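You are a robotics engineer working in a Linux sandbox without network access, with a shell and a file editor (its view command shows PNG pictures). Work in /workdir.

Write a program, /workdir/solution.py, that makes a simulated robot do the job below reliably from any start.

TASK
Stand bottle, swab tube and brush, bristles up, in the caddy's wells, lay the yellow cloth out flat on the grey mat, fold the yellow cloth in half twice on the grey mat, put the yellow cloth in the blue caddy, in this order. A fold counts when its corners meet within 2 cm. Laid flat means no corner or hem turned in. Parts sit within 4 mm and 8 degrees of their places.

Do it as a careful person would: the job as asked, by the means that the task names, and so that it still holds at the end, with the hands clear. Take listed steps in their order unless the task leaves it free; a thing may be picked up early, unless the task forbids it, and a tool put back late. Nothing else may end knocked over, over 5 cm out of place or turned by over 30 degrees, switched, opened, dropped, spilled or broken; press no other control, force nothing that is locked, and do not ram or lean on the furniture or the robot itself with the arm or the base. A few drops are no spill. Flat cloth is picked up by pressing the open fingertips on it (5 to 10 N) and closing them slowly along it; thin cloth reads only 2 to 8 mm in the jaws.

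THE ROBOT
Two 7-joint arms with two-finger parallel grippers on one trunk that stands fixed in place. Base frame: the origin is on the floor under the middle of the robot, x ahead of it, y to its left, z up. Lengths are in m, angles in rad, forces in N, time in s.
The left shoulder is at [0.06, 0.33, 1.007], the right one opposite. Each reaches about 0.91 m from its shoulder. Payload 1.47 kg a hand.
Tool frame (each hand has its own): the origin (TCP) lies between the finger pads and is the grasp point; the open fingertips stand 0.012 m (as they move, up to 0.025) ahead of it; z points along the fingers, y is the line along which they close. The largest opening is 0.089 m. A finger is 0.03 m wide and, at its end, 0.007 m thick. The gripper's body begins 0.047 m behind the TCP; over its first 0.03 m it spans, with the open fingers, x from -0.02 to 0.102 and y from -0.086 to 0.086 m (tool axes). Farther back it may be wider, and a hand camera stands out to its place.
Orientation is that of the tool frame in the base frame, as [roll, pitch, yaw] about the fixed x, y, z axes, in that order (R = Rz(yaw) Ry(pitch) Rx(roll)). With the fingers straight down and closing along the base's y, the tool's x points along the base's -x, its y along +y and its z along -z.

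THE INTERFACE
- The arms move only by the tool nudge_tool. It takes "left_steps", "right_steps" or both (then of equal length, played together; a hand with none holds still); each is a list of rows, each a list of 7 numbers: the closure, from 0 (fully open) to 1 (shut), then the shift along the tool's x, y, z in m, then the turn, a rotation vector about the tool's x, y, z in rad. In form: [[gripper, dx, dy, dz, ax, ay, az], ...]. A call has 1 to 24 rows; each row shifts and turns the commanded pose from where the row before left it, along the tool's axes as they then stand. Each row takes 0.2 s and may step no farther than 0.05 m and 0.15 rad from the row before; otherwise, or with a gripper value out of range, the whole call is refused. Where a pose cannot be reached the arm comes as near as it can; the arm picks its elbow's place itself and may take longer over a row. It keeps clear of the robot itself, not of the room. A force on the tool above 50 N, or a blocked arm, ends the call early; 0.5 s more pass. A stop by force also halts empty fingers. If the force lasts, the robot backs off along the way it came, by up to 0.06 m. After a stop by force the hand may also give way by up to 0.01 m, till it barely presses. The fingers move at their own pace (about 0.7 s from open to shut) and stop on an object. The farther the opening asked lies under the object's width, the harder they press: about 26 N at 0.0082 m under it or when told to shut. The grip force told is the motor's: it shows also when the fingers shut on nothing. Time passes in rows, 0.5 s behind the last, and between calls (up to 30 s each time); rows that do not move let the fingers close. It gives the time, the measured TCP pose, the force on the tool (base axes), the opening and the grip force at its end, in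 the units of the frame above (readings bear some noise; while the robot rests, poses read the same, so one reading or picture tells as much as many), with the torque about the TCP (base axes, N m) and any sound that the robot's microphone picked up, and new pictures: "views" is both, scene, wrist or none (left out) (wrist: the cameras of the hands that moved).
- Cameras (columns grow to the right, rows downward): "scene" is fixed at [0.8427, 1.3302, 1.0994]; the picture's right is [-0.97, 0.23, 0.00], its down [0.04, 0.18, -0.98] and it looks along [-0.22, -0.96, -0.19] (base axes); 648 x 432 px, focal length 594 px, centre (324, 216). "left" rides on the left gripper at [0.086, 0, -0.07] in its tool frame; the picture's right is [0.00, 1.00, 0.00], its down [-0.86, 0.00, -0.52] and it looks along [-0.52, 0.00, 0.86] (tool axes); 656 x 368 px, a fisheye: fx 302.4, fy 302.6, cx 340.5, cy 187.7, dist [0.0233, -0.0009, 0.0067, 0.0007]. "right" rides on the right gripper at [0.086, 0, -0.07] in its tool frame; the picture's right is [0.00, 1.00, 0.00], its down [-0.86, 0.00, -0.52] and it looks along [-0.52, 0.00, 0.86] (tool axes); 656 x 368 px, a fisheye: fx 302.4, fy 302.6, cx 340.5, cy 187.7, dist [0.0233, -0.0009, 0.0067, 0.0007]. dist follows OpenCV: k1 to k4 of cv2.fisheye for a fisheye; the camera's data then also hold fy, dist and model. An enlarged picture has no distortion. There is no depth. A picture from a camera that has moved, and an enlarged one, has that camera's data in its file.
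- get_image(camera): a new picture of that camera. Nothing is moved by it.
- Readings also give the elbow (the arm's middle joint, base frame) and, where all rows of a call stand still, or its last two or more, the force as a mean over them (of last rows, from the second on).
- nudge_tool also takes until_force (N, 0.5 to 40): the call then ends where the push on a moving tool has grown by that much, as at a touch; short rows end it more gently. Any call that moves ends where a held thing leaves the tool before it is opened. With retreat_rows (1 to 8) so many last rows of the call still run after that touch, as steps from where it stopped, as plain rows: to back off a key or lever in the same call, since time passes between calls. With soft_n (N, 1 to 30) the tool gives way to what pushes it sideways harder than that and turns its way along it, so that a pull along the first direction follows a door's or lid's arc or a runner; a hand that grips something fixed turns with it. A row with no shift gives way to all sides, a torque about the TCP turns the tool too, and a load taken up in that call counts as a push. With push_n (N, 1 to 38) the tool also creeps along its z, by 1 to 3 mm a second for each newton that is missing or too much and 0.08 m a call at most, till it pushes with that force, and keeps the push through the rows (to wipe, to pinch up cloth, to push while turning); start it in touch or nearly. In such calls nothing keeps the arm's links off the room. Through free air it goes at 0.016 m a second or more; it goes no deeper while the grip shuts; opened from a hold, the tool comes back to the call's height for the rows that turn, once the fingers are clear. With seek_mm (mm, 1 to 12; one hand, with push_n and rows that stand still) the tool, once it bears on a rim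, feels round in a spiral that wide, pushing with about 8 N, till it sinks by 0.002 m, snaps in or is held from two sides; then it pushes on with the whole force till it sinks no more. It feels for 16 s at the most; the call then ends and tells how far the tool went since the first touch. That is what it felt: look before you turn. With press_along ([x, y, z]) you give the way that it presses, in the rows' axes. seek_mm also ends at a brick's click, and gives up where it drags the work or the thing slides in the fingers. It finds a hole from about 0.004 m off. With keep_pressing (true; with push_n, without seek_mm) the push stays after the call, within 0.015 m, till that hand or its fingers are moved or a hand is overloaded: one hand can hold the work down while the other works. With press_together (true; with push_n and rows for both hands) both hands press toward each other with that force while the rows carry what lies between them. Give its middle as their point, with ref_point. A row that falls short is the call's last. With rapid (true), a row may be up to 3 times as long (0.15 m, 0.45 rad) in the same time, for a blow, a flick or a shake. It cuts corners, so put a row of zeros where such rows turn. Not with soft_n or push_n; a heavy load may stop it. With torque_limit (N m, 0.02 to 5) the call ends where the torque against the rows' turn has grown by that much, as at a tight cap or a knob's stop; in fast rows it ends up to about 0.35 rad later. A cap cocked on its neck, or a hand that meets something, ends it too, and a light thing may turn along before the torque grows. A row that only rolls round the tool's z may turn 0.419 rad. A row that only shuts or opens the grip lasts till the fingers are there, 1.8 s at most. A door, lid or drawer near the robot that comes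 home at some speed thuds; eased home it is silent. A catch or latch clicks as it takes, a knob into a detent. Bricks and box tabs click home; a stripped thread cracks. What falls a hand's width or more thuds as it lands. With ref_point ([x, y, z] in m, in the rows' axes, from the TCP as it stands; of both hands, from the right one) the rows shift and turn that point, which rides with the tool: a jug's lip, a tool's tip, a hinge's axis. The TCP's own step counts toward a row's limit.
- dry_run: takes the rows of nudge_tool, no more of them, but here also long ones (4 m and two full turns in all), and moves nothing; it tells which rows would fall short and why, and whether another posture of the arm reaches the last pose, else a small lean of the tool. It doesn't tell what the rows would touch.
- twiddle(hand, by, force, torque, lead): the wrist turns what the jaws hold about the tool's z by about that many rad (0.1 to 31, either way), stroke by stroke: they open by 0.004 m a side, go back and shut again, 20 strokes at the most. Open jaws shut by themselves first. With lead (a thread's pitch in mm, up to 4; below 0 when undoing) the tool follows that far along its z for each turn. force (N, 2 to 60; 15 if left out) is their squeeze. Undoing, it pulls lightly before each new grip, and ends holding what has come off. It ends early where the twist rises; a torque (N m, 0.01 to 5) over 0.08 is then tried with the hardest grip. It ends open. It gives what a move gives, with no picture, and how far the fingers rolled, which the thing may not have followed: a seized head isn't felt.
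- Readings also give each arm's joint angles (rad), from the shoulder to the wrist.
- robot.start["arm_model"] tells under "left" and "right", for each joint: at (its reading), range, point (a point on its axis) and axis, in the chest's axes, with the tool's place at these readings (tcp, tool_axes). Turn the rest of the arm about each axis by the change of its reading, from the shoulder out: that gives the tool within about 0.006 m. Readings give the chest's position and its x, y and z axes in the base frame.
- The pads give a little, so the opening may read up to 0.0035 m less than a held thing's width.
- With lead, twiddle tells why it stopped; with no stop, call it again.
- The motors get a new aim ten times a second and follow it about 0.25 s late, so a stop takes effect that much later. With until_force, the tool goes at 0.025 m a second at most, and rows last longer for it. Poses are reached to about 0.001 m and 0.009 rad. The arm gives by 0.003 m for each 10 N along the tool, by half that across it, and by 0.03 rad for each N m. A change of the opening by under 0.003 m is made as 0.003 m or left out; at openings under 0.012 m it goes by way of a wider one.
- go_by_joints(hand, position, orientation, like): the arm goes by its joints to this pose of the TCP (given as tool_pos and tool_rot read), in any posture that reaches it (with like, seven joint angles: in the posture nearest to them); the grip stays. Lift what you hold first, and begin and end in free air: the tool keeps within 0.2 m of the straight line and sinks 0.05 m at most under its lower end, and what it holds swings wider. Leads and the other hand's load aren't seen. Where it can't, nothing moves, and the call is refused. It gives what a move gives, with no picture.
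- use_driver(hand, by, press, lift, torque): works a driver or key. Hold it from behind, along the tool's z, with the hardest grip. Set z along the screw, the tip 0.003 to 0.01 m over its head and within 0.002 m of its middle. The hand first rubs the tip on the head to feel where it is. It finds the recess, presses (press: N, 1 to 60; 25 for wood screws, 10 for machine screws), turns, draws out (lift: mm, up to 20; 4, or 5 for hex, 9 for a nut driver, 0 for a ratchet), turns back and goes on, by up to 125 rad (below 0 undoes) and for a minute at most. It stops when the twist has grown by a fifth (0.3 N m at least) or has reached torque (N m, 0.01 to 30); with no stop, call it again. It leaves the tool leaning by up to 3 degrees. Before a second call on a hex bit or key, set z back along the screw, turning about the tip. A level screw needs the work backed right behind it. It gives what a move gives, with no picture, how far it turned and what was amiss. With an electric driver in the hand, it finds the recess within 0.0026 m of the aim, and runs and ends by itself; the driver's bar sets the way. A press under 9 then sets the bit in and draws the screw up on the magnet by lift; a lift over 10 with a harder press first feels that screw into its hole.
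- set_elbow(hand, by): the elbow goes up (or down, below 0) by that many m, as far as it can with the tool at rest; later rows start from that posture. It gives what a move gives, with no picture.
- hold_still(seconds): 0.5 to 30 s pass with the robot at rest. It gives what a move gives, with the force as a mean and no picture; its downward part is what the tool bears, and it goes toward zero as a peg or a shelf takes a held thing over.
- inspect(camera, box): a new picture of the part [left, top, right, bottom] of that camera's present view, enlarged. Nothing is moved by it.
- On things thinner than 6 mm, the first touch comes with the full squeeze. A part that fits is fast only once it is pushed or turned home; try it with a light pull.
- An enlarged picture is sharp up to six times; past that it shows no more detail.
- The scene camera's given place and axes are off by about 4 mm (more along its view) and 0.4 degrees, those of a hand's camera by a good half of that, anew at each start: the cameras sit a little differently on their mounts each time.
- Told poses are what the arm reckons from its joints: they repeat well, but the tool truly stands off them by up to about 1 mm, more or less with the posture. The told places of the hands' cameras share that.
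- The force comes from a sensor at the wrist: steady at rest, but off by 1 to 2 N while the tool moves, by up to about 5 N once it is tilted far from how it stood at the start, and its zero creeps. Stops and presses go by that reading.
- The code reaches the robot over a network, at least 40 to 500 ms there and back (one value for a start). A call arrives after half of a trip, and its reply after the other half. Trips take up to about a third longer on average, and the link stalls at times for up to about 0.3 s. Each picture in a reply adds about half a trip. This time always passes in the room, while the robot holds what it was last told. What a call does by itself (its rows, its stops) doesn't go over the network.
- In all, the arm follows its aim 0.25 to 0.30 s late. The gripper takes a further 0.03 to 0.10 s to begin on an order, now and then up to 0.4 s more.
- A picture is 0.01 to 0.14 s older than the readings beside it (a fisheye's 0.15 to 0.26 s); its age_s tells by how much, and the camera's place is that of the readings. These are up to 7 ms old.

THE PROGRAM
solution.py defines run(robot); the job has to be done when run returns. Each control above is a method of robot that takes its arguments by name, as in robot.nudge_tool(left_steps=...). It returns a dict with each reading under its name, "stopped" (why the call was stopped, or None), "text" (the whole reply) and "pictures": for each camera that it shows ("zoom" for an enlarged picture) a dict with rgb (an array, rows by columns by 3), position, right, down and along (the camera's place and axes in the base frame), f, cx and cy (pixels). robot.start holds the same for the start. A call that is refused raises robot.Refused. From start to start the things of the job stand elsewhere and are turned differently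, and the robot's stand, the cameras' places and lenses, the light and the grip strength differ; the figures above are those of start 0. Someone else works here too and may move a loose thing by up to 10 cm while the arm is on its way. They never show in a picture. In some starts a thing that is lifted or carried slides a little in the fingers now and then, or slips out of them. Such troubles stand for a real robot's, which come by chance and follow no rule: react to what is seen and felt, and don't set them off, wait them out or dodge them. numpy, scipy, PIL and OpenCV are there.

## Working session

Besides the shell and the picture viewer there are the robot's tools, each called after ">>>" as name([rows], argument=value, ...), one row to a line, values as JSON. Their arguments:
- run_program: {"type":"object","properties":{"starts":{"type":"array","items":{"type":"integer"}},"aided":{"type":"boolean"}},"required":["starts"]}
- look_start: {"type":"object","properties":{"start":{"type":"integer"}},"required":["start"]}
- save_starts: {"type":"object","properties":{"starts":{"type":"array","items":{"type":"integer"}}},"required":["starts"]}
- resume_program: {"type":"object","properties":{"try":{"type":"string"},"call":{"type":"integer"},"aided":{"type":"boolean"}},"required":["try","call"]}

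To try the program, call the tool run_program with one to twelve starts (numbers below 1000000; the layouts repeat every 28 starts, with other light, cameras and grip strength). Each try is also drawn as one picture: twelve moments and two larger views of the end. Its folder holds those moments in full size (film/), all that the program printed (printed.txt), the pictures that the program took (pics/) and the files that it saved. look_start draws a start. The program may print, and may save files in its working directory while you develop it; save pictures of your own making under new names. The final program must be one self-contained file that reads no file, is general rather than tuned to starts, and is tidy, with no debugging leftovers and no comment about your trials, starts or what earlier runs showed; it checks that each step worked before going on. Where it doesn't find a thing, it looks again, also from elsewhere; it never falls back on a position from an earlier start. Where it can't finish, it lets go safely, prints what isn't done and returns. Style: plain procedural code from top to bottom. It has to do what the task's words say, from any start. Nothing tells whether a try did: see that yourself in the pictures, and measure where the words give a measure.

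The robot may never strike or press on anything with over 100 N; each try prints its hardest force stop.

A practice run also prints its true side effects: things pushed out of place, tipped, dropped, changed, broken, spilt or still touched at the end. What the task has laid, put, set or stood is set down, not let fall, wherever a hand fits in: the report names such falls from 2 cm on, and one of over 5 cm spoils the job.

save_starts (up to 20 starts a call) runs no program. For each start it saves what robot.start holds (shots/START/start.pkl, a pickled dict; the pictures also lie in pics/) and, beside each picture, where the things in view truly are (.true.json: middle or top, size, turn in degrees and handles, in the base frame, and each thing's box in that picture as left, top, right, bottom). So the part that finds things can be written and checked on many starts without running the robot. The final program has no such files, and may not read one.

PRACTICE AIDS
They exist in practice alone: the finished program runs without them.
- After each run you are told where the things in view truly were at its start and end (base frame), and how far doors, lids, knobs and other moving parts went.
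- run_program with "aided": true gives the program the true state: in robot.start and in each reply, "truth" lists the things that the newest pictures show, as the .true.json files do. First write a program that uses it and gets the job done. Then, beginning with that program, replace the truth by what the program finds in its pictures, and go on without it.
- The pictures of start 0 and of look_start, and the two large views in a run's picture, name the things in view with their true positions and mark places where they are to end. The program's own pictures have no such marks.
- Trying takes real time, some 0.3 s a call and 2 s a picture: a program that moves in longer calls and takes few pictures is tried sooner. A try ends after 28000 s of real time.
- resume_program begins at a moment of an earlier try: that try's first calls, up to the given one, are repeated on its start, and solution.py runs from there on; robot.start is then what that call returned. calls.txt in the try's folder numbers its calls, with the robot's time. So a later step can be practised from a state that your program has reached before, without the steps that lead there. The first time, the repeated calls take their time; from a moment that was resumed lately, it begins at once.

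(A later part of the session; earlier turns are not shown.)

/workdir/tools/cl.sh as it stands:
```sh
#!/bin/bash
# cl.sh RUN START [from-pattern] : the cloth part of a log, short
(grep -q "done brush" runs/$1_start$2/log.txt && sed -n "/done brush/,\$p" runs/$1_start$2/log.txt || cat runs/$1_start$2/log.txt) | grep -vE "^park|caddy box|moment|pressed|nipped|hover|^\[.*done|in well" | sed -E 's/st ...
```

>>> run_program(starts=[1,2,5,8,11,13,15,17,19,20,21,23], aided=true)

```text
start 1: the program ran to its end; ended at 161 s after 73 calls; force stops 0; side effects: none; picture: runs/078_start1/film.png
truly, at the start (base frame, m): flux cleaner bottle middle [0.534, 0.335, 0.79], turned 116.0 degrees; swab tube middle [0.517, 0.615, 0.784], turned 92.0 degrees; flux brush middle [0.568, 0.497, 0.747], turned 179.0 degrees; yellow cloth middle [0.766, 0.458, 0.759], its own corners [[0.808, 0.498, 0.741], [0.788, 0.351, 0.741], [0.794, 0.365, 0.743], [0.644, 0.544, 0.741]], 33% lying open; grey mat top [0.71, 0.13, 0.742], turned -90.0 degrees; blue caddy top [0.647, -0.19, 0.744], turned -90.0 degrees; blue caddy middle [0.675, -0.19, 0.76], turned -90.0 degrees
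truly, at the end (base frame, m): flux cleaner bottle middle [0.53, 0.336, 0.79], turned 109.0 degrees; swab tube middle [0.517, 0.615, 0.784], turned 92.0 degrees; flux brush middle [0.568, 0.497, 0.747], turned 179.0 degrees; yellow cloth middle [0.615, 0.11, 0.746], its own corners [[0.499, -0.059, 0.742], [0.703, 0.014, 0.752], [0.684, 0.303, 0.743], [0.737, 0.106, 0.743]], 55% lying open; grey mat top [0.71, 0.13, 0.742], turned -90.0 degrees; blue caddy top [0.647, -0.19, 0.744], turned -90.0 degrees

start 2: the program ran to its end; ended at 240 s after 114 calls; force stops 0; side effects: none; picture: runs/078_start2/film.png
truly, at the start (base frame, m): flux cleaner bottle middle [0.576, 0.331, 0.79], turned -107.0 degrees; swab tube middle [0.517, 0.233, 0.784], turned -88.0 degrees; flux brush middle [0.563, 0.466, 0.747], turned 175.0 degrees; yellow cloth middle [0.773, 0.434, 0.76], its own corners [[0.787, 0.468, 0.741], [0.857, 0.396, 0.769], [0.834, 0.377, 0.784], [0.643, 0.454, 0.741]], 28% lying open; grey mat top [0.71, 0.08, 0.742], turned -90.0 degrees; blue caddy top [0.647, -0.24, 0.744], turned -90.0 degrees; blue caddy middle [0.675, -0.24, 0.76], turned -90.0 degrees
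truly, at the end (base frame, m): flux cleaner bottle middle [0.576, 0.331, 0.79], turned -107.0 degrees; swab tube middle [0.517, 0.233, 0.784], turned -87.0 degrees; flux brush middle [0.563, 0.466, 0.747], turned 175.0 degrees; yellow cloth middle [0.718, 0.076, 0.743], its own corners [[0.865, -0.069, 0.747], [0.57, -0.071, 0.743], [0.574, 0.22, 0.743], [0.865, 0.225, 0.743]], 99% lying open; grey mat top [0.71, 0.08, 0.742], turned -90.0 degrees; blue caddy top [0.647, -0.24, 0.744], turned -90.0 degrees

start 5: the program ran to its end; ended at 112 s after 51 calls; force stops 0; side effects: none; picture: runs/078_start5/film.png
truly, at the start (base frame, m): flux cleaner bottle middle [0.588, 0.319, 0.79], turned -92.0 degrees; swab tube middle [0.53, 0.367, 0.784], turned 91.0 degrees; flux brush middle [0.529, 0.479, 0.747], turned 174.0 degrees; yellow cloth middle [0.767, 0.403, 0.759], its own corners [[0.784, 0.443, 0.741], [0.841, 0.381, 0.757], [0.837, 0.345, 0.767], [0.653, 0.42, 0.741]], 29% lying open; grey mat top [0.71, 0.08, 0.742], turned -90.0 degrees; blue caddy top [0.647, -0.24, 0.744], turned -90.0 degrees; blue caddy middle [0.675, -0.24, 0.76], turned -90.0 degrees
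truly, at the end (base frame, m): flux cleaner bottle middle [0.588, 0.319, 0.79], turned -92.0 degrees; swab tube middle [0.53, 0.367, 0.784], turned 91.0 degrees; flux brush middle [0.529, 0.479, 0.747], turned 174.0 degrees; yellow cloth middle [0.522, 0.213, 0.736], its own corners [[0.486, 0.217, 0.733], [0.465, 0.218, 0.608], [0.512, 0.246, 0.654], [0.653, 0.236, 0.746]], 27% lying open; grey mat top [0.71, 0.08, 0.742], turned -90.0 degrees; blue caddy top [0.647, -0.24, 0.744], turned -90.0 degrees; blue caddy middle [0.675, -0.24, 0.76], turned -90.0 degrees

start 8: the program ran to its end; ended at 181 s after 92 calls; force stops 0; side effects: none; picture: runs/078_start8/film.png
truly, at the start (base frame, m): flux cleaner bottle middle [0.679, 0.583, 0.79], turned -114.0 degrees; swab tube middle [0.56, 0.33, 0.784], turned -42.0 degrees; flux brush middle [0.547, 0.489, 0.747], turned -162.0 degrees; yellow cloth middle [0.743, 0.467, 0.757], its own corners [[0.761, 0.498, 0.741], [0.82, 0.436, 0.741], [0.807, 0.422, 0.772], [0.604, 0.513, 0.741]], 30% lying open; grey mat top [0.71, 0.13, 0.742], turned -90.0 degrees; blue caddy top [0.647, -0.19, 0.744], turned -90.0 degrees; blue caddy middle [0.675, -0.19, 0.76], turned -90.0 degrees
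truly, at the end (base frame, m): flux cleaner bottle middle [0.679, 0.583, 0.79], turned -114.0 degrees; swab tube middle [0.56, 0.33, 0.784], turned -42.0 degrees; flux brush middle [0.547, 0.489, 0.747], turned -162.0 degrees; yellow cloth middle [0.649, 0.118, 0.754], its own corners [[0.701, 0.023, 0.743], [0.653, -0.018, 0.743], [0.695, 0.058, 0.743], [0.719, 0.217, 0.768]], 25% lying open; grey mat top [0.71, 0.13, 0.742], turned -90.0 degrees; blue caddy top [0.647, -0.19, 0.744], turned -90.0 degrees

start 11: the program ran to its end; ended at 154 s after 78 calls; force stops 0; side effects: none; picture: runs/078_start11/film.png
truly, at the start (base frame, m): flux cleaner bottle middle [0.548, 0.312, 0.79], turned 16.0 degrees; swab tube middle [0.701, 0.574, 0.784], turned -40.0 degrees; flux brush middle [0.544, 0.473, 0.747], turned 171.0 degrees; yellow cloth middle [0.774, 0.381, 0.759], its own corners [[0.803, 0.418, 0.741], [0.856, 0.328, 0.741], [0.83, 0.313, 0.746], [0.647, 0.42, 0.741]], 29% lying open; grey mat top [0.71, 0.08, 0.742], turned -90.0 degrees; blue caddy top [0.647, -0.24, 0.744], turned -90.0 degrees; blue caddy middle [0.675, -0.24, 0.76], turned -90.0 degrees
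truly, at the end (base frame, m): flux cleaner bottle middle [0.548, 0.312, 0.79], turned 16.0 degrees; swab tube middle [0.701, 0.574, 0.784], turned -40.0 degrees; flux brush middle [0.544, 0.473, 0.747], turned 171.0 degrees; yellow cloth middle [0.643, 0.11, 0.76], its own corners [[0.701, 0.078, 0.744], [0.666, 0.247, 0.774], [0.658, 0.004, 0.757], [0.629, 0.094, 0.749]], 25% lying open; grey mat top [0.71, 0.08, 0.742], turned -90.0 degrees; blue caddy top [0.647, -0.24, 0.744], turned -90.0 degrees

start 13: the program ran to its end; ended at 172 s after 76 calls; force stops 0; side effects: none; picture: runs/078_start13/film.png
truly, at the start (base frame, m): flux cleaner bottle middle [0.569, 0.348, 0.79], turned -158.0 degrees; swab tube middle [0.678, 0.542, 0.784], turned 126.0 degrees; flux brush middle [0.57, 0.518, 0.747], turned -179.0 degrees; yellow cloth middle [0.772, 0.382, 0.758], its own corners [[0.809, 0.399, 0.741], [0.841, 0.312, 0.741], [0.821, 0.309, 0.755], [0.645, 0.448, 0.741]], 31% lying open; grey mat top [0.71, 0.08, 0.742], turned -90.0 degrees; blue caddy top [0.647, -0.24, 0.744], turned -90.0 degrees
truly, at the end (base frame, m): flux cleaner bottle middle [0.569, 0.348, 0.79], turned -158.0 degrees; swab tube middle [0.678, 0.542, 0.784], turned 126.0 degrees; flux brush middle [0.57, 0.518, 0.747], turned -179.0 degrees; yellow cloth middle [0.634, 0.086, 0.754], its own corners [[0.7, 0.139, 0.745], [0.693, -0.029, 0.743], [0.702, 0.0, 0.743], [0.674, 0.227, 0.743]], 30% lying open; grey mat top [0.71, 0.08, 0.742], turned -90.0 degrees; blue caddy top [0.647, -0.24, 0.744], turned -90.0 degrees

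start 15: the program ran to its end; ended at 188 s after 105 calls; force stops 0; side effects: none; picture: runs/078_start15/film.png
truly, at the start (base frame, m): flux cleaner bottle middle [0.559, 0.315, 0.79], turned -172.0 degrees; swab tube middle [0.637, 0.544, 0.784], turned -3.0 degrees; flux brush middle [0.547, 0.441, 0.747], turned 171.0 degrees; yellow cloth middle [0.788, 0.373, 0.755], its own corners [[0.828, 0.393, 0.741], [0.864, 0.334, 0.758], [0.84, 0.307, 0.767], [0.66, 0.429, 0.741]], 30% lying open; grey mat top [0.71, 0.08, 0.742], turned -90.0 degrees; blue caddy top [0.647, -0.24, 0.744], turned -90.0 degrees; blue caddy middle [0.675, -0.24, 0.76], turned -90.0 degrees
truly, at the end (base frame, m): flux cleaner bottle middle [0.559, 0.315, 0.79], turned -172.0 degrees; swab tube middle [0.637, 0.544, 0.784], turned -3.0 degrees; flux brush middle [0.547, 0.441, 0.747], turned 171.0 degrees; yellow cloth middle [0.595, 0.066, 0.748], its own corners [[0.488, -0.055, 0.741], [0.463, -0.029, 0.752], [0.722, 0.088, 0.743], [0.721, 0.084, 0.743]], 38% lying open; grey mat top [0.71, 0.08, 0.742], turned -90.0 degrees; blue caddy top [0.647, -0.24, 0.744], turned -90.0 degrees

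start 17: the program ran to its end; ended at 198 s after 113 calls; force stops 0; side effects: none; picture: runs/078_start17/film.png
truly, at the start (base frame, m): flux cleaner bottle middle [0.534, 0.322, 0.79], turned -93.0 degrees; swab tube middle [0.685, 0.515, 0.784], turned 132.0 degrees; flux brush middle [0.545, 0.502, 0.747], turned -174.0 degrees; yellow cloth middle [0.791, 0.38, 0.758], its own corners [[0.821, 0.419, 0.741], [0.863, 0.35, 0.759], [0.851, 0.314, 0.761], [0.666, 0.437, 0.741]], 30% lying open; grey mat top [0.71, 0.08, 0.742], turned -90.0 degrees; blue caddy top [0.647, -0.24, 0.744], turned -90.0 degrees
truly, at the end (base frame, m): flux cleaner bottle middle [0.534, 0.322, 0.79], turned -93.0 degrees; swab tube middle [0.685, 0.515, 0.784], turned 132.0 degrees; flux brush middle [0.545, 0.502, 0.747], turned -174.0 degrees; yellow cloth middle [0.642, 0.092, 0.754], its own corners [[0.697, -0.016, 0.745], [0.655, 0.139, 0.747], [0.756, 0.169, 0.743], [0.641, 0.016, 0.743]], 28% lying open; grey mat top [0.71, 0.08, 0.742], turned -90.0 degrees; blue caddy top [0.647, -0.24, 0.744], turned -90.0 degrees

start 19: the program ran to its end; ended at 103 s after 48 calls; force stops 0; side effects: none; picture: runs/078_start19/film.png
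truly, at the start (base frame, m): flux cleaner bottle middle [0.567, 0.319, 0.79], turned -39.0 degrees; swab tube middle [0.614, 0.52, 0.784], turned -151.0 degrees; flux brush middle [0.562, 0.501, 0.747], turned 175.0 degrees; yellow cloth middle [0.752, 0.379, 0.758], its own corners [[0.773, 0.412, 0.741], [0.834, 0.347, 0.742], [0.796, 0.315, 0.759], [0.623, 0.445, 0.741]], 31% lying open; grey mat top [0.71, 0.08, 0.742], turned -90.0 degrees; blue caddy top [0.647, -0.24, 0.744], turned -90.0 degrees; blue caddy middle [0.675, -0.24, 0.76], turned -90.0 degrees
truly, at the end (base frame, m): flux cleaner bottle middle [0.567, 0.319, 0.79], turned -39.0 degrees; swab tube middle [0.614, 0.52, 0.784], turned -151.0 degrees; flux brush middle [0.562, 0.501, 0.747], turned 175.0 degrees; yellow cloth middle [0.629, 0.001, 0.763], its own corners [[0.56, 0.034, 0.746], [0.697, -0.006, 0.744], [0.609, -0.029, 0.743], [0.639, 0.113, 0.743]], 24% lying open; grey mat top [0.71, 0.08, 0.742], turned -90.0 degrees; blue caddy top [0.647, -0.24, 0.744], turned -90.0 degrees

start 20: the program ran to its end; ended at 170 s after 98 calls; force stops 0; side effects: none; picture: runs/078_start20/film.png
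truly, at the start (base frame, m): flux cleaner bottle middle [0.569, 0.31, 0.79], turned 80.0 degrees; swab tube middle [0.545, 0.384, 0.784], turned -84.0 degrees; flux brush middle [0.545, 0.483, 0.747], turned -168.0 degrees; yellow cloth middle [0.749, 0.373, 0.76], its own corners [[0.779, 0.406, 0.741], [0.839, 0.322, 0.759], [0.807, 0.309, 0.748], [0.627, 0.417, 0.741]], 28% lying open; grey mat top [0.71, 0.08, 0.742], turned -90.0 degrees; blue caddy top [0.647, -0.24, 0.744], turned -90.0 degrees; blue caddy middle [0.675, -0.24, 0.76], turned -90.0 degrees
truly, at the end (base frame, m): flux cleaner bottle middle [0.569, 0.31, 0.79], turned 80.0 degrees; swab tube middle [0.545, 0.384, 0.784], turned -84.0 degrees; flux brush middle [0.545, 0.483, 0.747], turned -168.0 degrees; yellow cloth middle [0.648, 0.079, 0.752], its own corners [[0.684, -0.071, 0.743], [0.67, 0.152, 0.793], [0.736, 0.149, 0.748], [0.657, 0.018, 0.743]], 33% lying open; grey mat top [0.71, 0.08, 0.742], turned -90.0 degrees; blue caddy top [0.647, -0.24, 0.744], turned -90.0 degrees

start 21: the program ran to its end; ended at 357 s after 166 calls; force stops 0; side effects: none; picture: runs/078_start21/film.png
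truly, at the start (base frame, m): flux cleaner bottle middle [0.544, 0.303, 0.79], turned -148.0 degrees; swab tube middle [0.524, 0.404, 0.784], turned 0.0 degrees; flux brush middle [0.562, 0.514, 0.747], turned -175.0 degrees; yellow cloth middle [0.754, 0.369, 0.758], its own corners [[0.78, 0.403, 0.741], [0.832, 0.339, 0.753], [0.798, 0.313, 0.786], [0.642, 0.447, 0.741]], 27% lying open; grey mat top [0.71, 0.08, 0.742], turned -90.0 degrees; blue caddy top [0.647, -0.24, 0.744], turned -90.0 degrees
truly, at the end (base frame, m): flux cleaner bottle middle [0.543, 0.305, 0.79], turned -150.0 degrees; swab tube middle [0.524, 0.404, 0.784], turned 0.0 degrees; flux brush middle [0.562, 0.514, 0.747], turned -175.0 degrees; yellow cloth middle [0.698, 0.09, 0.743], its own corners [[0.565, -0.073, 0.743], [0.858, -0.04, 0.743], [0.833, 0.253, 0.747], [0.553, 0.211, 0.758]], 100% lying open; grey mat top [0.71, 0.08, 0.742], turned -90.0 degrees; blue caddy top [0.647, -0.24, 0.744], turned -90.0 degrees

start 23: the program ran to its end; ended at 153 s after 84 calls; force stops 0; side effects: none; picture: runs/078_start23/film.png
truly, at the start (base frame, m): flux cleaner bottle middle [0.543, 0.302, 0.79], turned -72.0 degrees; swab tube middle [0.636, 0.575, 0.784], turned -17.0 degrees; flux brush middle [0.567, 0.484, 0.747], turned -176.0 degrees; yellow cloth middle [0.769, 0.402, 0.759], its own corners [[0.804, 0.424, 0.741], [0.843, 0.36, 0.757], [0.829, 0.351, 0.785], [0.643, 0.467, 0.741]], 28% lying open; grey mat top [0.71, 0.08, 0.742], turned -90.0 degrees; blue caddy top [0.647, -0.24, 0.744], turned -90.0 degrees
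truly, at the end (base frame, m): flux cleaner bottle middle [0.543, 0.302, 0.79], turned -72.0 degrees; swab tube middle [0.636, 0.575, 0.784], turned -17.0 degrees; flux brush middle [0.567, 0.484, 0.747], turned -176.0 degrees; yellow cloth middle [0.632, 0.13, 0.763], its own corners [[0.675, 0.045, 0.743], [0.653, 0.263, 0.746], [0.696, 0.038, 0.747], [0.591, 0.091, 0.749]], 25% lying open; grey mat top [0.71, 0.08, 0.742], turned -90.0 degrees; blue caddy top [0.647, -0.24, 0.744], turned -90.0 degrees
```

```bash
cd /workdir; for s in 1 2 5 8 11 13 15 17 19 20 21 23; do echo "== $s"; bash tools/cl.sh 078 $s 150 | grep -v "watch\|h \[\[\|@01o\|^real\|pressed\|nipped\|moment\|LOOK folds 0 area 0.[23].. t=1.$\|handed l\|^\[0\.[0-9]*,"; done
```

```text
== 1
travel fell short right [ .478 -.133 .999] [ 0.5 -0.36 1. ] [-0.529, 1.428, 2.122, 1.937, -1.482, 2.26, -3.065]
 tips [(([.651, .544]), 5.0, c3:7)]
 grabbed left [0.716 0.472] w 1.9
 lowest 0.9 [.649 .195 1.0883] c0:4 [38, 33, 27] [1.6, 1.2, 0.8]
 lowest 0.0 [.720 .147 1.0979] c0:3 [41, 39, 41] [0.8, 1.2, 1.6]
 lowest -0.9 [.718 .074 1.0931] c0:4 [17, 29, 42] [1.6, 1.2, 0.8]
 taken right w 2.6 1 [0.442, 0.55, -0.113, 1.466, 1.941, 1.005, 1.037] c1:29
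 @handed [[634,65,236],[592,123,5],[614,221,3],[658,196,12]] {23: 51}
 lowest 0.9 [.555 .143 .906] c2:3 [62, 35, 45] [1.6, 1.2, 0.8]
 taken left w 2.9 1 [-0.237, 0.421, -0.002, 2.065, 1.48, 1.639, 0.653] c2:83
 @doubled [[610,-97,309],[639,39,125],[740,282,261],[677,131,145]] 
[141.9] doubled l p=[.720 .231 1.0659] w=.002| r p=[ .613 -.077 1.0663] w=.001
.327 [0.276, 0.59, -0.22, 1.004, 0.131, 1.377, 1.143] [1.066, 0.953, -1.531, 0.991, 1.018, 1.866, 1.749]
 @laid [[512,-61,37],[703,14,13],[685,303,8],[737,106,3]] 
[149.3] laid l p=[.617 .267 0.79 ] w=.002| r p=[ .506 -.039 .789] w=.001
 @14o [[499,-59,2],[703,14,12],[684,303,3],[737,106,3]] 
LOOK folds 0 area 0.523 t=161
 tips [(([ .476, -.024]), 4.0, c0:41), (([ 0.5 , -.053]), 2.0, c0:6), (([.708, .016]), 1.2, c1:6), (([.737, .114]), 3.1, c3:8), (([.686, .308]), 0.8, 
TROUBLE dev limit
== 2
 tips [(([.640, .454]), 1.1, c3:3)]
 grabbed left [0.715 0.434] w 3.2
 lowest 0.9 [.688 0.058 1.0773] c1:5 [96, 48, 56] [1.6, 1.2, 0.8]
 lowest 0.0 [.678 .034 1.0909] c1:7 [20, 3, 63] [0.8, 1.2, 1.6]
 taken right w 2.1 1 [0.421, 0.302, -0.031, 1.798, 2.197, 0.796, 0.784] c1:26
 @handed [[671,109,3],[625,6,248],[579,137,65],[607,192,56]] {23: 62}
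 lowest 0.9 [.598 .076 .908] c3:6 [44, 35, 53] [1.6, 1.2, 0.8]
 taken left w 2.1 1 [-0.093, 0.356, 0.04, 2.155, 1.747, 1.428, 0.611] c3:86
 @doubled [[677,10,83],[610,-146,325],[678,80,195],[754,227,264]] 
[117.7] doubled l p=[.719 .177 1.0674] w=.002| r p=[ .613 -.124 1.0657] w=.002
.322 [0.342, 0.653, -0.223, 0.897, 0.147, 1.424, 1.216] [1.098, 0.93, -1.574, 1.127, 0.981, 1.834, 1.632]
 @laid [[772,-28,6],[503,-107,50],[672,79,3],[684,255,6]] 
[124.6] laid l p=[.617 0.216 0.789 ] w=.002| r p=[ .507 -.086 .788] w=.002
 @11o [[772,-27,6],[485,-100,0],[672,79,3],[683,256,3]] 
LOOK folds 0 area 0.690 t=137
 tips [(([ 0.485 , -.090]), 2.2, c1:9), (([ .771, -.023]), 0.9, c0:4), (([.681, .261]), 0.8, c3:6), (([.575, 0.221 ]), 4.1, c3:113)]
 pair [.681 .261] [ .771 -.023] 0.8 0.9 True
 pinched right 0.033 .001
 pinched left 0.033 .002
 span 0.256 pull 1.95
 @12o [[849,-71,7],[557,-71,3],[567,220,3],[852,211,3]] 
LOOK folds 0 area 0.980 t=191
 flat? [.292 .294 .263 .297] dent .026 skew .005 margin .022 [1.2, 1.8, 5.7, 1.2]
 strokes [([ 1., -2.]), ([ 4., -6.]), ([-1., 28.]), ([-4., 4.])]
 @13o [[863,-55,5],[570,-67,3],[566,222,3],[852,238,3]] 
LOOK folds 0 area 0.980 t=216
 flat? [.290 .295 .290 0.288 ] dent .006 skew .005 margin .018 [1.3, 0.8, 3.0, 1.5]
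 strokes [([-1., -0.]), ([ 2., -5.]), ([5., 3.]), ([-5., 7.])]
 @14o [[865,-69,7],[570,-71,3],[574,220,3],[865,225,3]] 
LOOK folds 0 area 0.992 t=239
 flat? [.293 .297 .295 .292] dent .003 skew .004 margin .022 [1.7, 1.1, 2.0, 1.4]
TROUBLE FLAT
== 5
 tips [(([.844, .336]), 4.3, c2:11), (([.630, .425]), 2.2, c3:24)]
 grabbed left [0.709 0.407] w 3.1
 lowest 0.0 [.677 .022 1.0696] c1:5 [22, 35, 47] [0.8, 1.2, 1.6]
 taken right w 2.0 1 [0.405, 0.26, 0.117, 1.857, 2.995, 0.548, 0.096] c1:27
 @handed [[679,112,13],[629,12,239],[602,41,81],[601,160,65]] 
[94.9] DRAW FAILED l p=[.499 .499 1.0008] w=.049| r p=[ .613 -.002 .968] w=.002
 [([0.243, 0.332, 0.316, 1.773, 3.042, -0.052, 3.079], ([.609, .065, 1.2974]))] time: 94.9
left_tool_pos: [.499, .499, 1.0008]
left_tool_rot: [-3.138, -0.546, 0.002]
left_ft_force: [0.3, -0.1, 0.5]
left_gripper_width: .049
left_gripper_force: 0.0
left_joint angles: [-0.148, -0.332, -0.264, 2.468, 0.26, 0.504, -0.614]
left_elbow: [.010, .336, 1.3011]
right_tool_pos: [.613, -.002, .968]
right_tool_rot: [3.072, -1.0, 0.683]
right_f
[95.8] DRAW FAILED l p=[.499 .499 1.0008] w=.049| r p=[ .618 -.002 0.972 ] w=.002
 [([0.218, 0.372, 0.347, 1.688, 3.035, -0.155, 3.079], ([.661, 0.212 , .783]))] time: 95.8
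left_tool_pos: [.499, .499, 1.0008]
left_tool_rot: [-3.14, -0.548, 0.002]
left_ft_force: [0.2, -0.4, 0.1]
left_gripper_width: .049
left_gripper_force: 0.2
left_joint angles: [-0.147, -0.333, -0.265, 2.47, 0.264, 0.503, -0.618]
left_elbow: [.010, .336, 1.2999]
right_tool_pos: [.618, -.002, 0.972]
right_tool_rot: [3.105, -0.951, 0.657]
right_f
travel fell short right [ .626 -.014 1.0341] [.557 0.08 1.0856] [0.176, 0.356, 0.384, 1.525, 3.04, -0.353, 3.077]
 @08o [[486,217,-7],[465,218,-132],[512,246,-86],[653,236,6]] 
LOOK folds 0 area 0.235 t=112
 tips [(([.498, .132]), 4.3, c0:85), (([.681, .213]), 3.5, c3:36), (([.446, .185]), 4.2, c1:38)]
TROUBLE dev limit
== 8
travel fell short left [.379 .586 1.0136] [0.5 0.5 1. ] [-2.943, -1.569, 0.857, 2.054, 1.491, 2.541, 3.06]
 tips [(([0.605 , .508]), 2.0, c3:5)]
 grabbed left [0.675 0.466] w 3.2
 lowest 0.9 [0.676 .129 1.0542] c1:3 [42, 51, 55] [1.6, 1.2, 0.8]
 lowest 0.0 [.685 .109 1.0636] c1:5 [32, 17, 11] [0.8, 1.2, 1.6]
 taken right w 3.2 1 [0.387, 0.635, -0.019, 1.408, 1.845, 1.1, 1.037] c1:27
 @handed [[684,76,213],[621,55,246],[620,179,64],[587,230,99]] 
 lowest 0.9 [.635 .065 .979] c3:6 [61, 59, 59] [1.6, 1.2, 0.8]
 lowest 0.0 [.643 .124 .975] c3:41 [111, 105, 100] [0.8, 1.2, 1.6]
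 lowest -0.9 [.629 .136 .973] c3:40 [56, 80, 96] [1.6, 1.2, 0.8]
 lowest -0.9 [.626 .152 .973] c3:40 [95, 77, 58] [0.8, 1.2, 1.6]
 taken left w 0.0 0 [-0.244, 0.623, 0.063, 1.566, 1.398, 1.747, 0.942] c3:72
 taken left w 1.9 1 [-0.225, 0.614, 0.073, 1.581, 1.41, 1.719, 0.941] c3:56
[165.5] DRAW FAILED l p=[0.656 .184 1.0335] w=.001| r p=[0.615 .068 1.2644] w=.002
 [([-0.134, 0.593, -0.009, 1.386, 1.143, 1.621, 0.995], ([.710, 0.2 , 1.067 ])), ([0.428, 0.859, -0.668, 0.389, 1.634, 1.744, -1.669], ([ .623, -.048,
left_tool_pos: [0.656, .184, 1.0335]
left_tool_rot: [2.864, 1.181, 1.185]
left_ft_force: [0.6, -0.2, 0.3]
left_gripper_width: .001
left_gripper_force: 27.8
left_joint angles: [-0.134, 0.593, -0.009, 1.386, 1.143, 1.621, 0.995]
left_elbow: [0.266, .357, 1.22]
right_tool_pos: [0.615, .068, 1.2644]
right_tool_rot: [2.468, -0.913, 2.518]
right_ft_fo
 @20o [[701,23,3],[653,-18,3],[695,58,3],[719,217,28]] {01: 63, 02: 36}
LOOK folds 0 area 0.239 t=181
 tips [(([ .650, -.015]), 3.6, c1:3)]
TROUBLE dev limit
== 11
 tips []
 grabbed left [0.713 0.39 ] w 3.2
 lowest 0.9 [.684 .088 1.0685] c1:3 [19, 34, 44] [1.6, 1.2, 0.8]
 taken right w 2.0 1 [0.342, 0.572, -0.007, 1.494, 1.817, 1.147, 1.026] c1:25
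 @handed [[640,144,3],[627,9,242],[585,73,169],[605,161,67]] 
 lowest 0.0 [.583 .079 .904] c3:2 [66, 99, 119] [0.8, 1.2, 1.6]
 lowest -0.9 [.586 .046 .901] c3:10 [87, 121, 121] [1.6, 1.2, 0.8]
 lowest -0.9 [.588 .044 .901] c3:7 [92, 121, 123] [1.6, 1.2, 0.8]
 @20o [[701,78,4],[666,247,34],[658,4,17],[629,94,9]] 
LOOK folds 0 area 0.247 t=153
 tips [(([.660, .003]), 2.9, c2:3)]
TROUBLE dev limit
== 13
 tips [(([.643, .447]), 2.2, c3:1)]
 grabbed left [0.712 0.41 ] w 2.8
 lowest 0.0 [ .627 -.003 1.0393] c1:6 [25, 42, 47] [0.8, 1.2, 1.6]
 taken right w 2.0 1 [0.379, 0.122, 0.124, 2.131, 2.95, 0.691, 0.133] c1:28
 @handed [[659,154,3],[631,12,239],[611,74,3],[588,189,91]] 
 lowest 0.9 [.606 0.135 .915] c3:5 [95, 69, 81] [1.6, 1.2, 0.8]
 lowest 0.0 [.555 .078 .916] c3:9 [105, 99, 84] [0.8, 1.2, 1.6]
 lowest -0.9 [.558 .019 .912] c3:6 [35, 62, 85] [1.6, 1.2, 0.8]
 taken left w 2.8 0 [-0.065, 0.712, 0.113, 1.593, 1.368, 1.689, 0.834] c0:56
[158.3] DRAW FAILED l p=[.624 .104 .972] w=.002| r p=[.597 .020 1.2682] w=.002
 [([-0.002, 0.656, 0.007, 1.447, 1.131, 1.578, 0.909], ([.718, 0.175 , 1.067 ])), ([0.365, 0.819, -0.714, 0.377, 1.623, 1.902, -1.618], ([ .614, -.122
left_tool_pos: [.624, .104, .972]
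left_tool_rot: [2.925, 1.194, 1.096]
left_ft_force: [1.2, -0.6, -0.1]
left_gripper_width: .002
left_gripper_force: 6.4
left_joint angles: [-0.002, 0.656, 0.007, 1.447, 1.131, 1.578, 0.909]
left_elbow: [.279, 0.33, 1.2069]
right_tool_pos: [.597, .020, 1.2682]
right_tool_rot: [2.642, -0.888, 2.394]
right_ft_
 @17o [[700,139,5],[693,-29,3],[702,0,3],[674,227,3]] {12: 30}
LOOK folds 0 area 0.275 t=172
 tips [(([ .587, -.034]), 1.4, c1:105), (([ .690, -.026]), 4.6, c1:3)]
TROUBLE dev limit
== 15
 tips [(([.654, 0.435 ]), 2.6, c3:8)]
 grabbed left [0.731 0.387] w 2.3
 lowest 0.9 [.594 .052 1.0713] c0:1 [36, 96, 84] [1.6, 1.2, 0.8]
 lowest 0.0 [.658 0.054 1.0818] c1:3 [45, 41, 28] [0.8, 1.2, 1.6]
 lowest -0.9 [.652 .103 1.0824] c0:12 [47, 33, 27] [1.6, 1.2, 0.8]
 lowest -0.9 [.644 .091 1.0815] c0:6 [26, 32, 42] [0.8, 1.2, 1.6]
 taken right w 2.9 1 [0.55, 0.297, -0.002, 1.792, 2.595, 0.588, 0.475] c1:22
 @handed [[620,5,243],[605,-3,244],[608,94,93],[572,154,60]] {01: 17}
 lowest 0.0 [.596 .031 1.0191] c3:77 [44, 74, 105] [0.8, 1.2, 1.6]
 lowest -0.9 [0.589 .012 .991] c3:126 [137, 115, 84] [1.6, 1.2, 0.8]
 lowest 0.0 [.572 .063 .993] c3:128 [36, 45, 80] [0.8, 1.2, 1.6]
 taken left w 0.0 1 [-0.035, -0.152, 0.192, 2.51, 2.175, 1.082, 0.641] c3:170
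 taken left w 2.0 0 [-0.019, -0.113, 0.213, 2.47, 2.213, 1.052, 0.62] c3:157
 @doubled [[623,-103,326],[626,-95,342],[699,104,162],[701,105,167]] {01: 18, 23: 5}
[170.6] doubled l p=[.707 .141 1.0683] w=.002| r p=[ .626 -.088 1.0651] w=.002
.244 [0.255, 0.625, 0.052, 0.93, -0.038, 1.408, 1.349] [0.997, 0.911, -1.408, 0.946, 0.941, 1.829, 1.773]
 @laid [[516,-64,51],[510,-53,65],[722,89,3],[721,84,3]] {01: 19, 23: 5}
[177.4] laid l p=[.603 .179 .788] w=.002| r p=[ .520 -.050 .789] w=.002
 @26o [[488,-55,1],[463,-29,12],[722,88,3],[721,84,3]] {01: 38, 23: 4}
LOOK folds 0 area 0.353 t=188
 tips [(([ 0.471 , -.022]), 4.0, c1:10), (([ .619, -0.042 ]), 1.3, c0:132), (([.727, .086]), 1.3, c2:6), (([.667, .221]), 1.5, c2:144)]
TROUBLE dev limit
== 17
travel fell short right [ .439 -.176 1.0481] [ 0.5 -0.36 1. ] [2.677, -1.56, -0.754, 2.007, -1.475, 2.562, -3.06]
 tips [(([.891, .406]), 3.1, c1:63)]
 grabbed left [0.735 0.386] w 3.1
 lowest 0.9 [.621 .064 1.0637] c0:3 [40, 49, 45] [1.6, 1.2, 0.8]
 lowest 0.0 [0.644 .068 1.0733] c0:2 [45, 37, 26] [0.8, 1.2, 1.6]
 lowest -0.9 [.651 .076 1.0755] c0:7 [10, 21, 33] [1.6, 1.2, 0.8]
 taken right w 1.7 1 [0.349, 0.567, -0.079, 1.491, 1.766, 1.297, 1.066] c0:23
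 @handed [[624,9,243],[657,132,3],[671,162,47],[605,90,127]] {12: 55}
 lowest 0.9 [.594 .116 .938] c2:44 [104, 90, 57] [1.6, 1.2, 0.8]
 lowest 0.0 [.554 .067 .937] c2:34 [92, 102, 107] [0.8, 1.2, 1.6]
 lowest -0.9 [.575 .018 0.936 ] c2:32 [61, 98, 105] [1.6, 1.2, 0.8]
 lowest 0.9 [0.588 .118 .936] c2:39 [53, 93, 94] [0.8, 1.2, 1.6]
 taken left w 0.0 1 [-0.028, -0.093, 0.155, 2.625, 2.429, 1.1, 0.396] c2:76
 taken left w 0.0 1 [-0.014, -0.058, 0.171, 2.576, 2.45, 1.066, 0.393] c2:87
 lowest -0.9 [.575 0.016 0.936 ] c2:33 [67, 96, 105] [1.6, 1.2, 0.8]
 taken left w 2.7 1 [-0.047, 0.677, 0.093, 1.583, 1.421, 1.665, 0.878] c1:81
[184.3] DRAW FAILED l p=[.639 .102 .996] w=.002| r p=[0.596 .022 1.2628] w=.002
 [([0.033, 0.632, -0.028, 1.4, 1.129, 1.553, 0.969], ([.714, .163, 1.0669])), ([0.302, 0.803, -0.34, 0.367, 1.295, 1.845, -1.658], ([ .619, -.110, 1.0
left_tool_pos: [.639, .102, .996]
left_tool_rot: [2.915, 1.141, 1.121]
left_ft_force: [-0.8, 0.1, 0.2]
left_gripper_width: .002
left_gripper_force: 11.0
left_joint angles: [0.033, 0.632, -0.028, 1.4, 1.129, 1.553, 0.969]
left_elbow: [.275, 0.324, 1.2118]
right_tool_pos: [0.596, .022, 1.2628]
right_tool_rot: [2.613, -0.859, 2.454]
right_ft_fo
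 @26o [[697,-16,5],[655,139,7],[756,169,3],[641,16,3]] {03: 65}
LOOK folds 0 area 0.262 t=198
 tips []
TROUBLE dev limit
== 19
 tips [(([.624, .445]), 1.8, c3:2)]
 grabbed left [0.687 0.397] w 3.2
 lowest 0.0 [ .668 -.003 1.0799] c1:2 [12, 32, 47] [0.8, 1.2, 1.6]
 taken right w 2.0 0 [0.581, 0.178, -0.096, 1.936, 3.051, 0.546, 0.093] c1:20
 @handed [[679,128,3],[625,8,242],[620,62,70],[582,158,113]] 
[91.1] DRAW FAILED l p=[.499 .499 1.0002] w=.050| r p=[ .615 -.004 .974] w=.002
 [([0.262, 0.326, 0.293, 1.759, 3.042, -0.07, 3.079], ([.609, .065, 1.2974]))] time: 91.1
left_tool_pos: [.499, .499, 1.0002]
left_tool_rot: [3.142, -0.544, 0.0]
left_ft_force: [0.0, 0.0, -0.4]
left_gripper_width: 0.05
left_gripper_force: 0.1
left_joint angles: [-0.152, -0.33, -0.262, 2.466, 0.271, 0.51, -0.627]
left_elbow: [.010, 0.336, 1.3009]
right_tool_pos: [.615, -.004, .974]
right_tool_rot: [3.054, -0.998, 0.696]
right_ft_forc
[92.1] DRAW FAILED l p=[.499 .499 1.0001] w=.050| r p=[ .620 -.004 .978] w=.002
 [([0.239, 0.367, 0.323, 1.674, 3.033, -0.173, 3.081], ([.661, 0.212 , .783]))] time: 92.1
left_tool_pos: [.499, .499, 1.0001]
left_tool_rot: [3.142, -0.544, 0.0]
left_ft_force: [0.0, 0.0, -0.5]
left_gripper_width: 0.05
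left_gripper_force: 0.1
left_joint angles: [-0.152, -0.332, -0.262, 2.466, 0.271, 0.51, -0.627]
left_elbow: [.010, 0.336, 1.3009]
right_tool_pos: [.620, -.004, .978]
right_tool_rot: [3.084, -0.949, 0.67]
right_ft_fo
travel fell short right [ .627 -.015 1.0398] [.557 0.08 1.0856] [0.209, 0.346, 0.346, 1.522, 3.046, -0.356, 3.074]
 @08o [[560,34,6],[697,-6,4],[609,-29,3],[639,113,3]] 
LOOK folds 0 area 0.228 t=103
 tips [(([.641, .114]), 1.4, c3:3)]
TROUBLE dev limit
== 20
 tips []
 grabbed left [0.695 0.365] w 2.7
 lowest 0.9 [.639 .037 1.0447] c0:4 [37, 31, 33] [1.6, 1.2, 0.8]
 lowest 0.0 [0.622 .029 1.0522] c0:4 [31, 40, 44] [0.8, 1.2, 1.6]
 lowest -0.9 [.610 .042 1.0428] c0:3 [43, 43, 35] [1.6, 1.2, 0.8]
 lowest 0.9 [.674 .037 1.0447] c0:4 [51, 39, 37] [0.8, 1.2, 1.6]
 taken right w 2.0 2 [0.293, 0.524, -0.056, 1.634, 1.815, 1.269, 0.951] c0:22
 @handed [[622,6,248],[651,105,3],[669,167,45],[589,89,108]] 
 lowest 0.9 [0.624 .090 .907] c2:5 [79, 73, 59] [1.6, 1.2, 0.8]
 lowest 0.0 [.607 .064 .904] c2:6 [72, 75, 78] [0.8, 1.2, 1.6]
 lowest -0.9 [.620 .052 .902] c2:3 [51, 56, 63] [1.6, 1.2, 0.8]
 lowest -0.9 [.625 .051 .902] c2:4 [61, 56, 51] [0.8, 1.2, 1.6]
 taken left w 2.0 0 [-0.147, 0.688, 0.136, 1.667, 1.457, 1.569, 0.796] c1:89
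[155.8] DRAW FAILED l p=[.652 .135 .970] w=.002| r p=[.599 .019 1.2665] w=.002
 [([-0.072, 0.623, 0.031, 1.518, 1.196, 1.461, 0.878], ([.720, 0.181 , 1.067 ])), ([0.367, 0.824, -0.737, 0.377, 1.639, 1.908, -1.628], ([ .612, -.128
left_tool_pos: [.652, .135, .970]
left_tool_rot: [2.82, 1.194, 1.161]
left_ft_force: [1.2, -0.3, -1.0]
left_gripper_width: 0.002
left_gripper_force: 28.1
left_joint angles: [-0.072, 0.623, 0.031, 1.518, 1.196, 1.461, 0.878]
left_elbow: [.273, .342, 1.2139]
right_tool_pos: [.599, .019, 1.2665]
right_tool_rot: [2.639, -0.88, 2.398]
right_ft_
 @26o [[684,-71,3],[670,152,53],[736,149,8],[657,18,3]] 
LOOK folds 0 area 0.313 t=170
 tips [(([ .685, -.071]), 2.5, c0:2), (([ .714, -.004]), 2.2, c3:62)]
TROUBLE dev limit
== 21
 tips [(([.636, .446]), 3.4, c3:5)]
 grabbed left [0.718 0.371] w 1.9
 lowest 0.9 [.613 .069 1.0031] c0:6 [27, 36, 42] [1.6, 1.2, 0.8]
 lowest 0.0 [0.647 0.083 1.01 ] c0:11 [29, 18, 8] [0.8, 1.2, 1.6]
 taken right w 1.9 1 [0.278, 0.667, 0.035, 1.504, 1.745, 1.286, 0.939] c0:27
 @handed [[627,7,249],[553,10,155],[669,144,194],[575,133,35]] 
 lowest 0.9 [.598 .080 .910] c2:4 [40, 68, 88] [1.6, 1.2, 0.8]
 taken left w 1.9 1 [-0.143, 0.672, 0.049, 1.662, 1.375, 1.733, 0.796] c2:80
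 @doubled [[610,-149,325],[658,9,85],[735,229,270],[648,53,161]] 
[109.0] doubled l p=[.719 .177 1.0674] w=.001| r p=[ .614 -.124 1.0662] w=.001
.320 [0.393, 0.66, -0.318, 0.899, 0.202, 1.428, 1.196] [1.091, 0.934, -1.576, 1.119, 0.986, 1.84, 1.635]
 @laid [[503,-111,49],[769,-35,3],[683,249,19],[656,51,3]] 
[116.3] laid l p=[.617 .214 .788] w=.001| r p=[ .506 -.086 0.789 ] w=.001
 @11o [[494,-118,1],[769,-35,3],[685,250,6],[656,51,3]] 
LOOK folds 0 area 0.594 t=129
 tips [(([ .494, -.114]), 2.6, c0:3), (([ .766, -.031]), 0.9, c1:4), (([.682, .248]), 0.9, c2:3)]
 pair [.682 .248] [ .766 -.031] 0.9 0.9 True
 pinched right 0.033 .002
 pinched left 0.033 .001
 span 0.258 pull 0.40
 @12o [[560,-88,3],[842,-72,3],[848,212,18],[574,185,30]] 
LOOK folds 0 area 0.938 t=187
 flat? [.278 .277 .290 .275] dent .015 skew .044 margin .012 [1.3, 4.2, 1.6, 6.4]
 strokes [([-2., 1.]), ([18., 2.]), ([-7., 9.]), ([-30., 20.])]
 @13o [[554,-85,3],[842,-61,3],[832,227,17],[551,203,22]] 
LOOK folds 0 area 0.966 t=210
 flat? [.295 .280 .293 .280] dent .012 skew .024 margin .015 [1.2, 3.4, 1.4, 4.5]
 strokes [([ 4., -1.]), ([22., -6.]), ([ 9., -1.]), ([-9., 2.])]
 @14o [[570,-92,3],[864,-62,3],[845,229,7],[561,195,22]] 
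LOOK folds 0 area 0.969 t=238
 flat? [.296 .287 0.295 .276] dent .014 skew .018 margin .009 [0.6, 2.5, 1.3, 5.3]
 strokes [([-6., 4.]), ([ 5., -7.]), ([ 8., -3.]), ([-14., 5.])]
 @15o [[564,-89,3],[858,-55,3],[834,237,7],[554,196,18]] 
LOOK folds 0 area 0.970 t=260
 flat? [.296 .288 0.295 .276] dent .014 skew .018 margin .011 [0.8, 2.5, 1.3, 5.1]
 strokes [([-6., 6.]), ([ 5., -10.]), ([13., -6.]), ([-10., 7.])]
 @16o [[568,-87,3],[863,-61,3],[846,231,7],[565,198,18]] 
LOOK folds 0 area 0.970 t=286
 flat? [.296 .287 .294 .277] dent .014 skew .018 margin .013 [0.7, 2.5, 1.3, 5.1]
 sweep [.559 .203] [-.760 .649]
 @17o [[548,-72,3],[844,-48,3],[828,245,7],[546,215,22]] 
LOOK folds 0 area 0.971 t=310
 flat? [0.297 .288 0.295 .276] dent .016 skew .017 margin .012 [0.6, 2.2, 1.2, 6.0]
 strokes [([10., 1.]), ([19., -4.]), ([18., -1.]), ([-5., 2.])]
 @18o [[567,-76,3],[862,-50,3],[845,242,7],[562,211,22]] 
LOOK folds 0 area 0.971 t=334
 flat? [.296 .288 .294 .276] dent .014 skew .017 margin .014 [0.5, 2.4, 1.1, 4.9]
 strokes [([-4., 2.]), ([ 5., -5.]), ([ 6., -2.]), ([-16., 4.])]
 @19o [[565,-73,3],[858,-40,3],[833,253,7],[553,211,18]] 
LOOK folds 0 area 0.969 t=357
 flat? [.295 .286 .295 .275] dent .015 skew .017 margin .004 [0.7, 2.3, 1.4, 5.6]
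 tips [(([ .565, -.069]), 0.7, c0:3), (([ .850, -.041]), 2.3, c1:7), (([.828, .253]), 1.4, c2:5)]
 pair [.828 .253] [ .850 -.041] 1.4 2.3 True
TROUBLE second TWO
== 23
 tips [(([.645, 0.461 ]), 3.2, c3:7)]
 grabbed left [0.708 0.421] w 3.2
 lowest 0.0 [.694 .056 1.0776] c1:8 [18, 5, 20] [0.8, 1.2, 1.6]
 taken right w 2.0 0 [0.435, 0.387, -0.01, 1.705, 2.238, 0.749, 0.75] c1:30
 @handed [[606,125,3],[629,9,246],[616,105,30],[627,175,73]] {02: 35}
 lowest 0.0 [.557 .054 .918] c3:6 [118, 117, 90] [0.8, 1.2, 1.6]
 lowest 0.0 [.566 .070 .916] c3:7 [97, 121, 109] [0.8, 1.2, 1.6]
 lowest 0.0 [.565 .069 .916] c3:3 [108, 122, 99] [1.6, 1.2, 0.8]
 @23o [[675,45,3],[653,263,6],[696,38,7],[591,91,9]] {02: 22}
LOOK folds 0 area 0.234 t=153
 tips [(([0.544 , .070]), 2.9, c3:51), (([.695, .038]), 2.7, c2:0)]
TROUBLE dev limit
```

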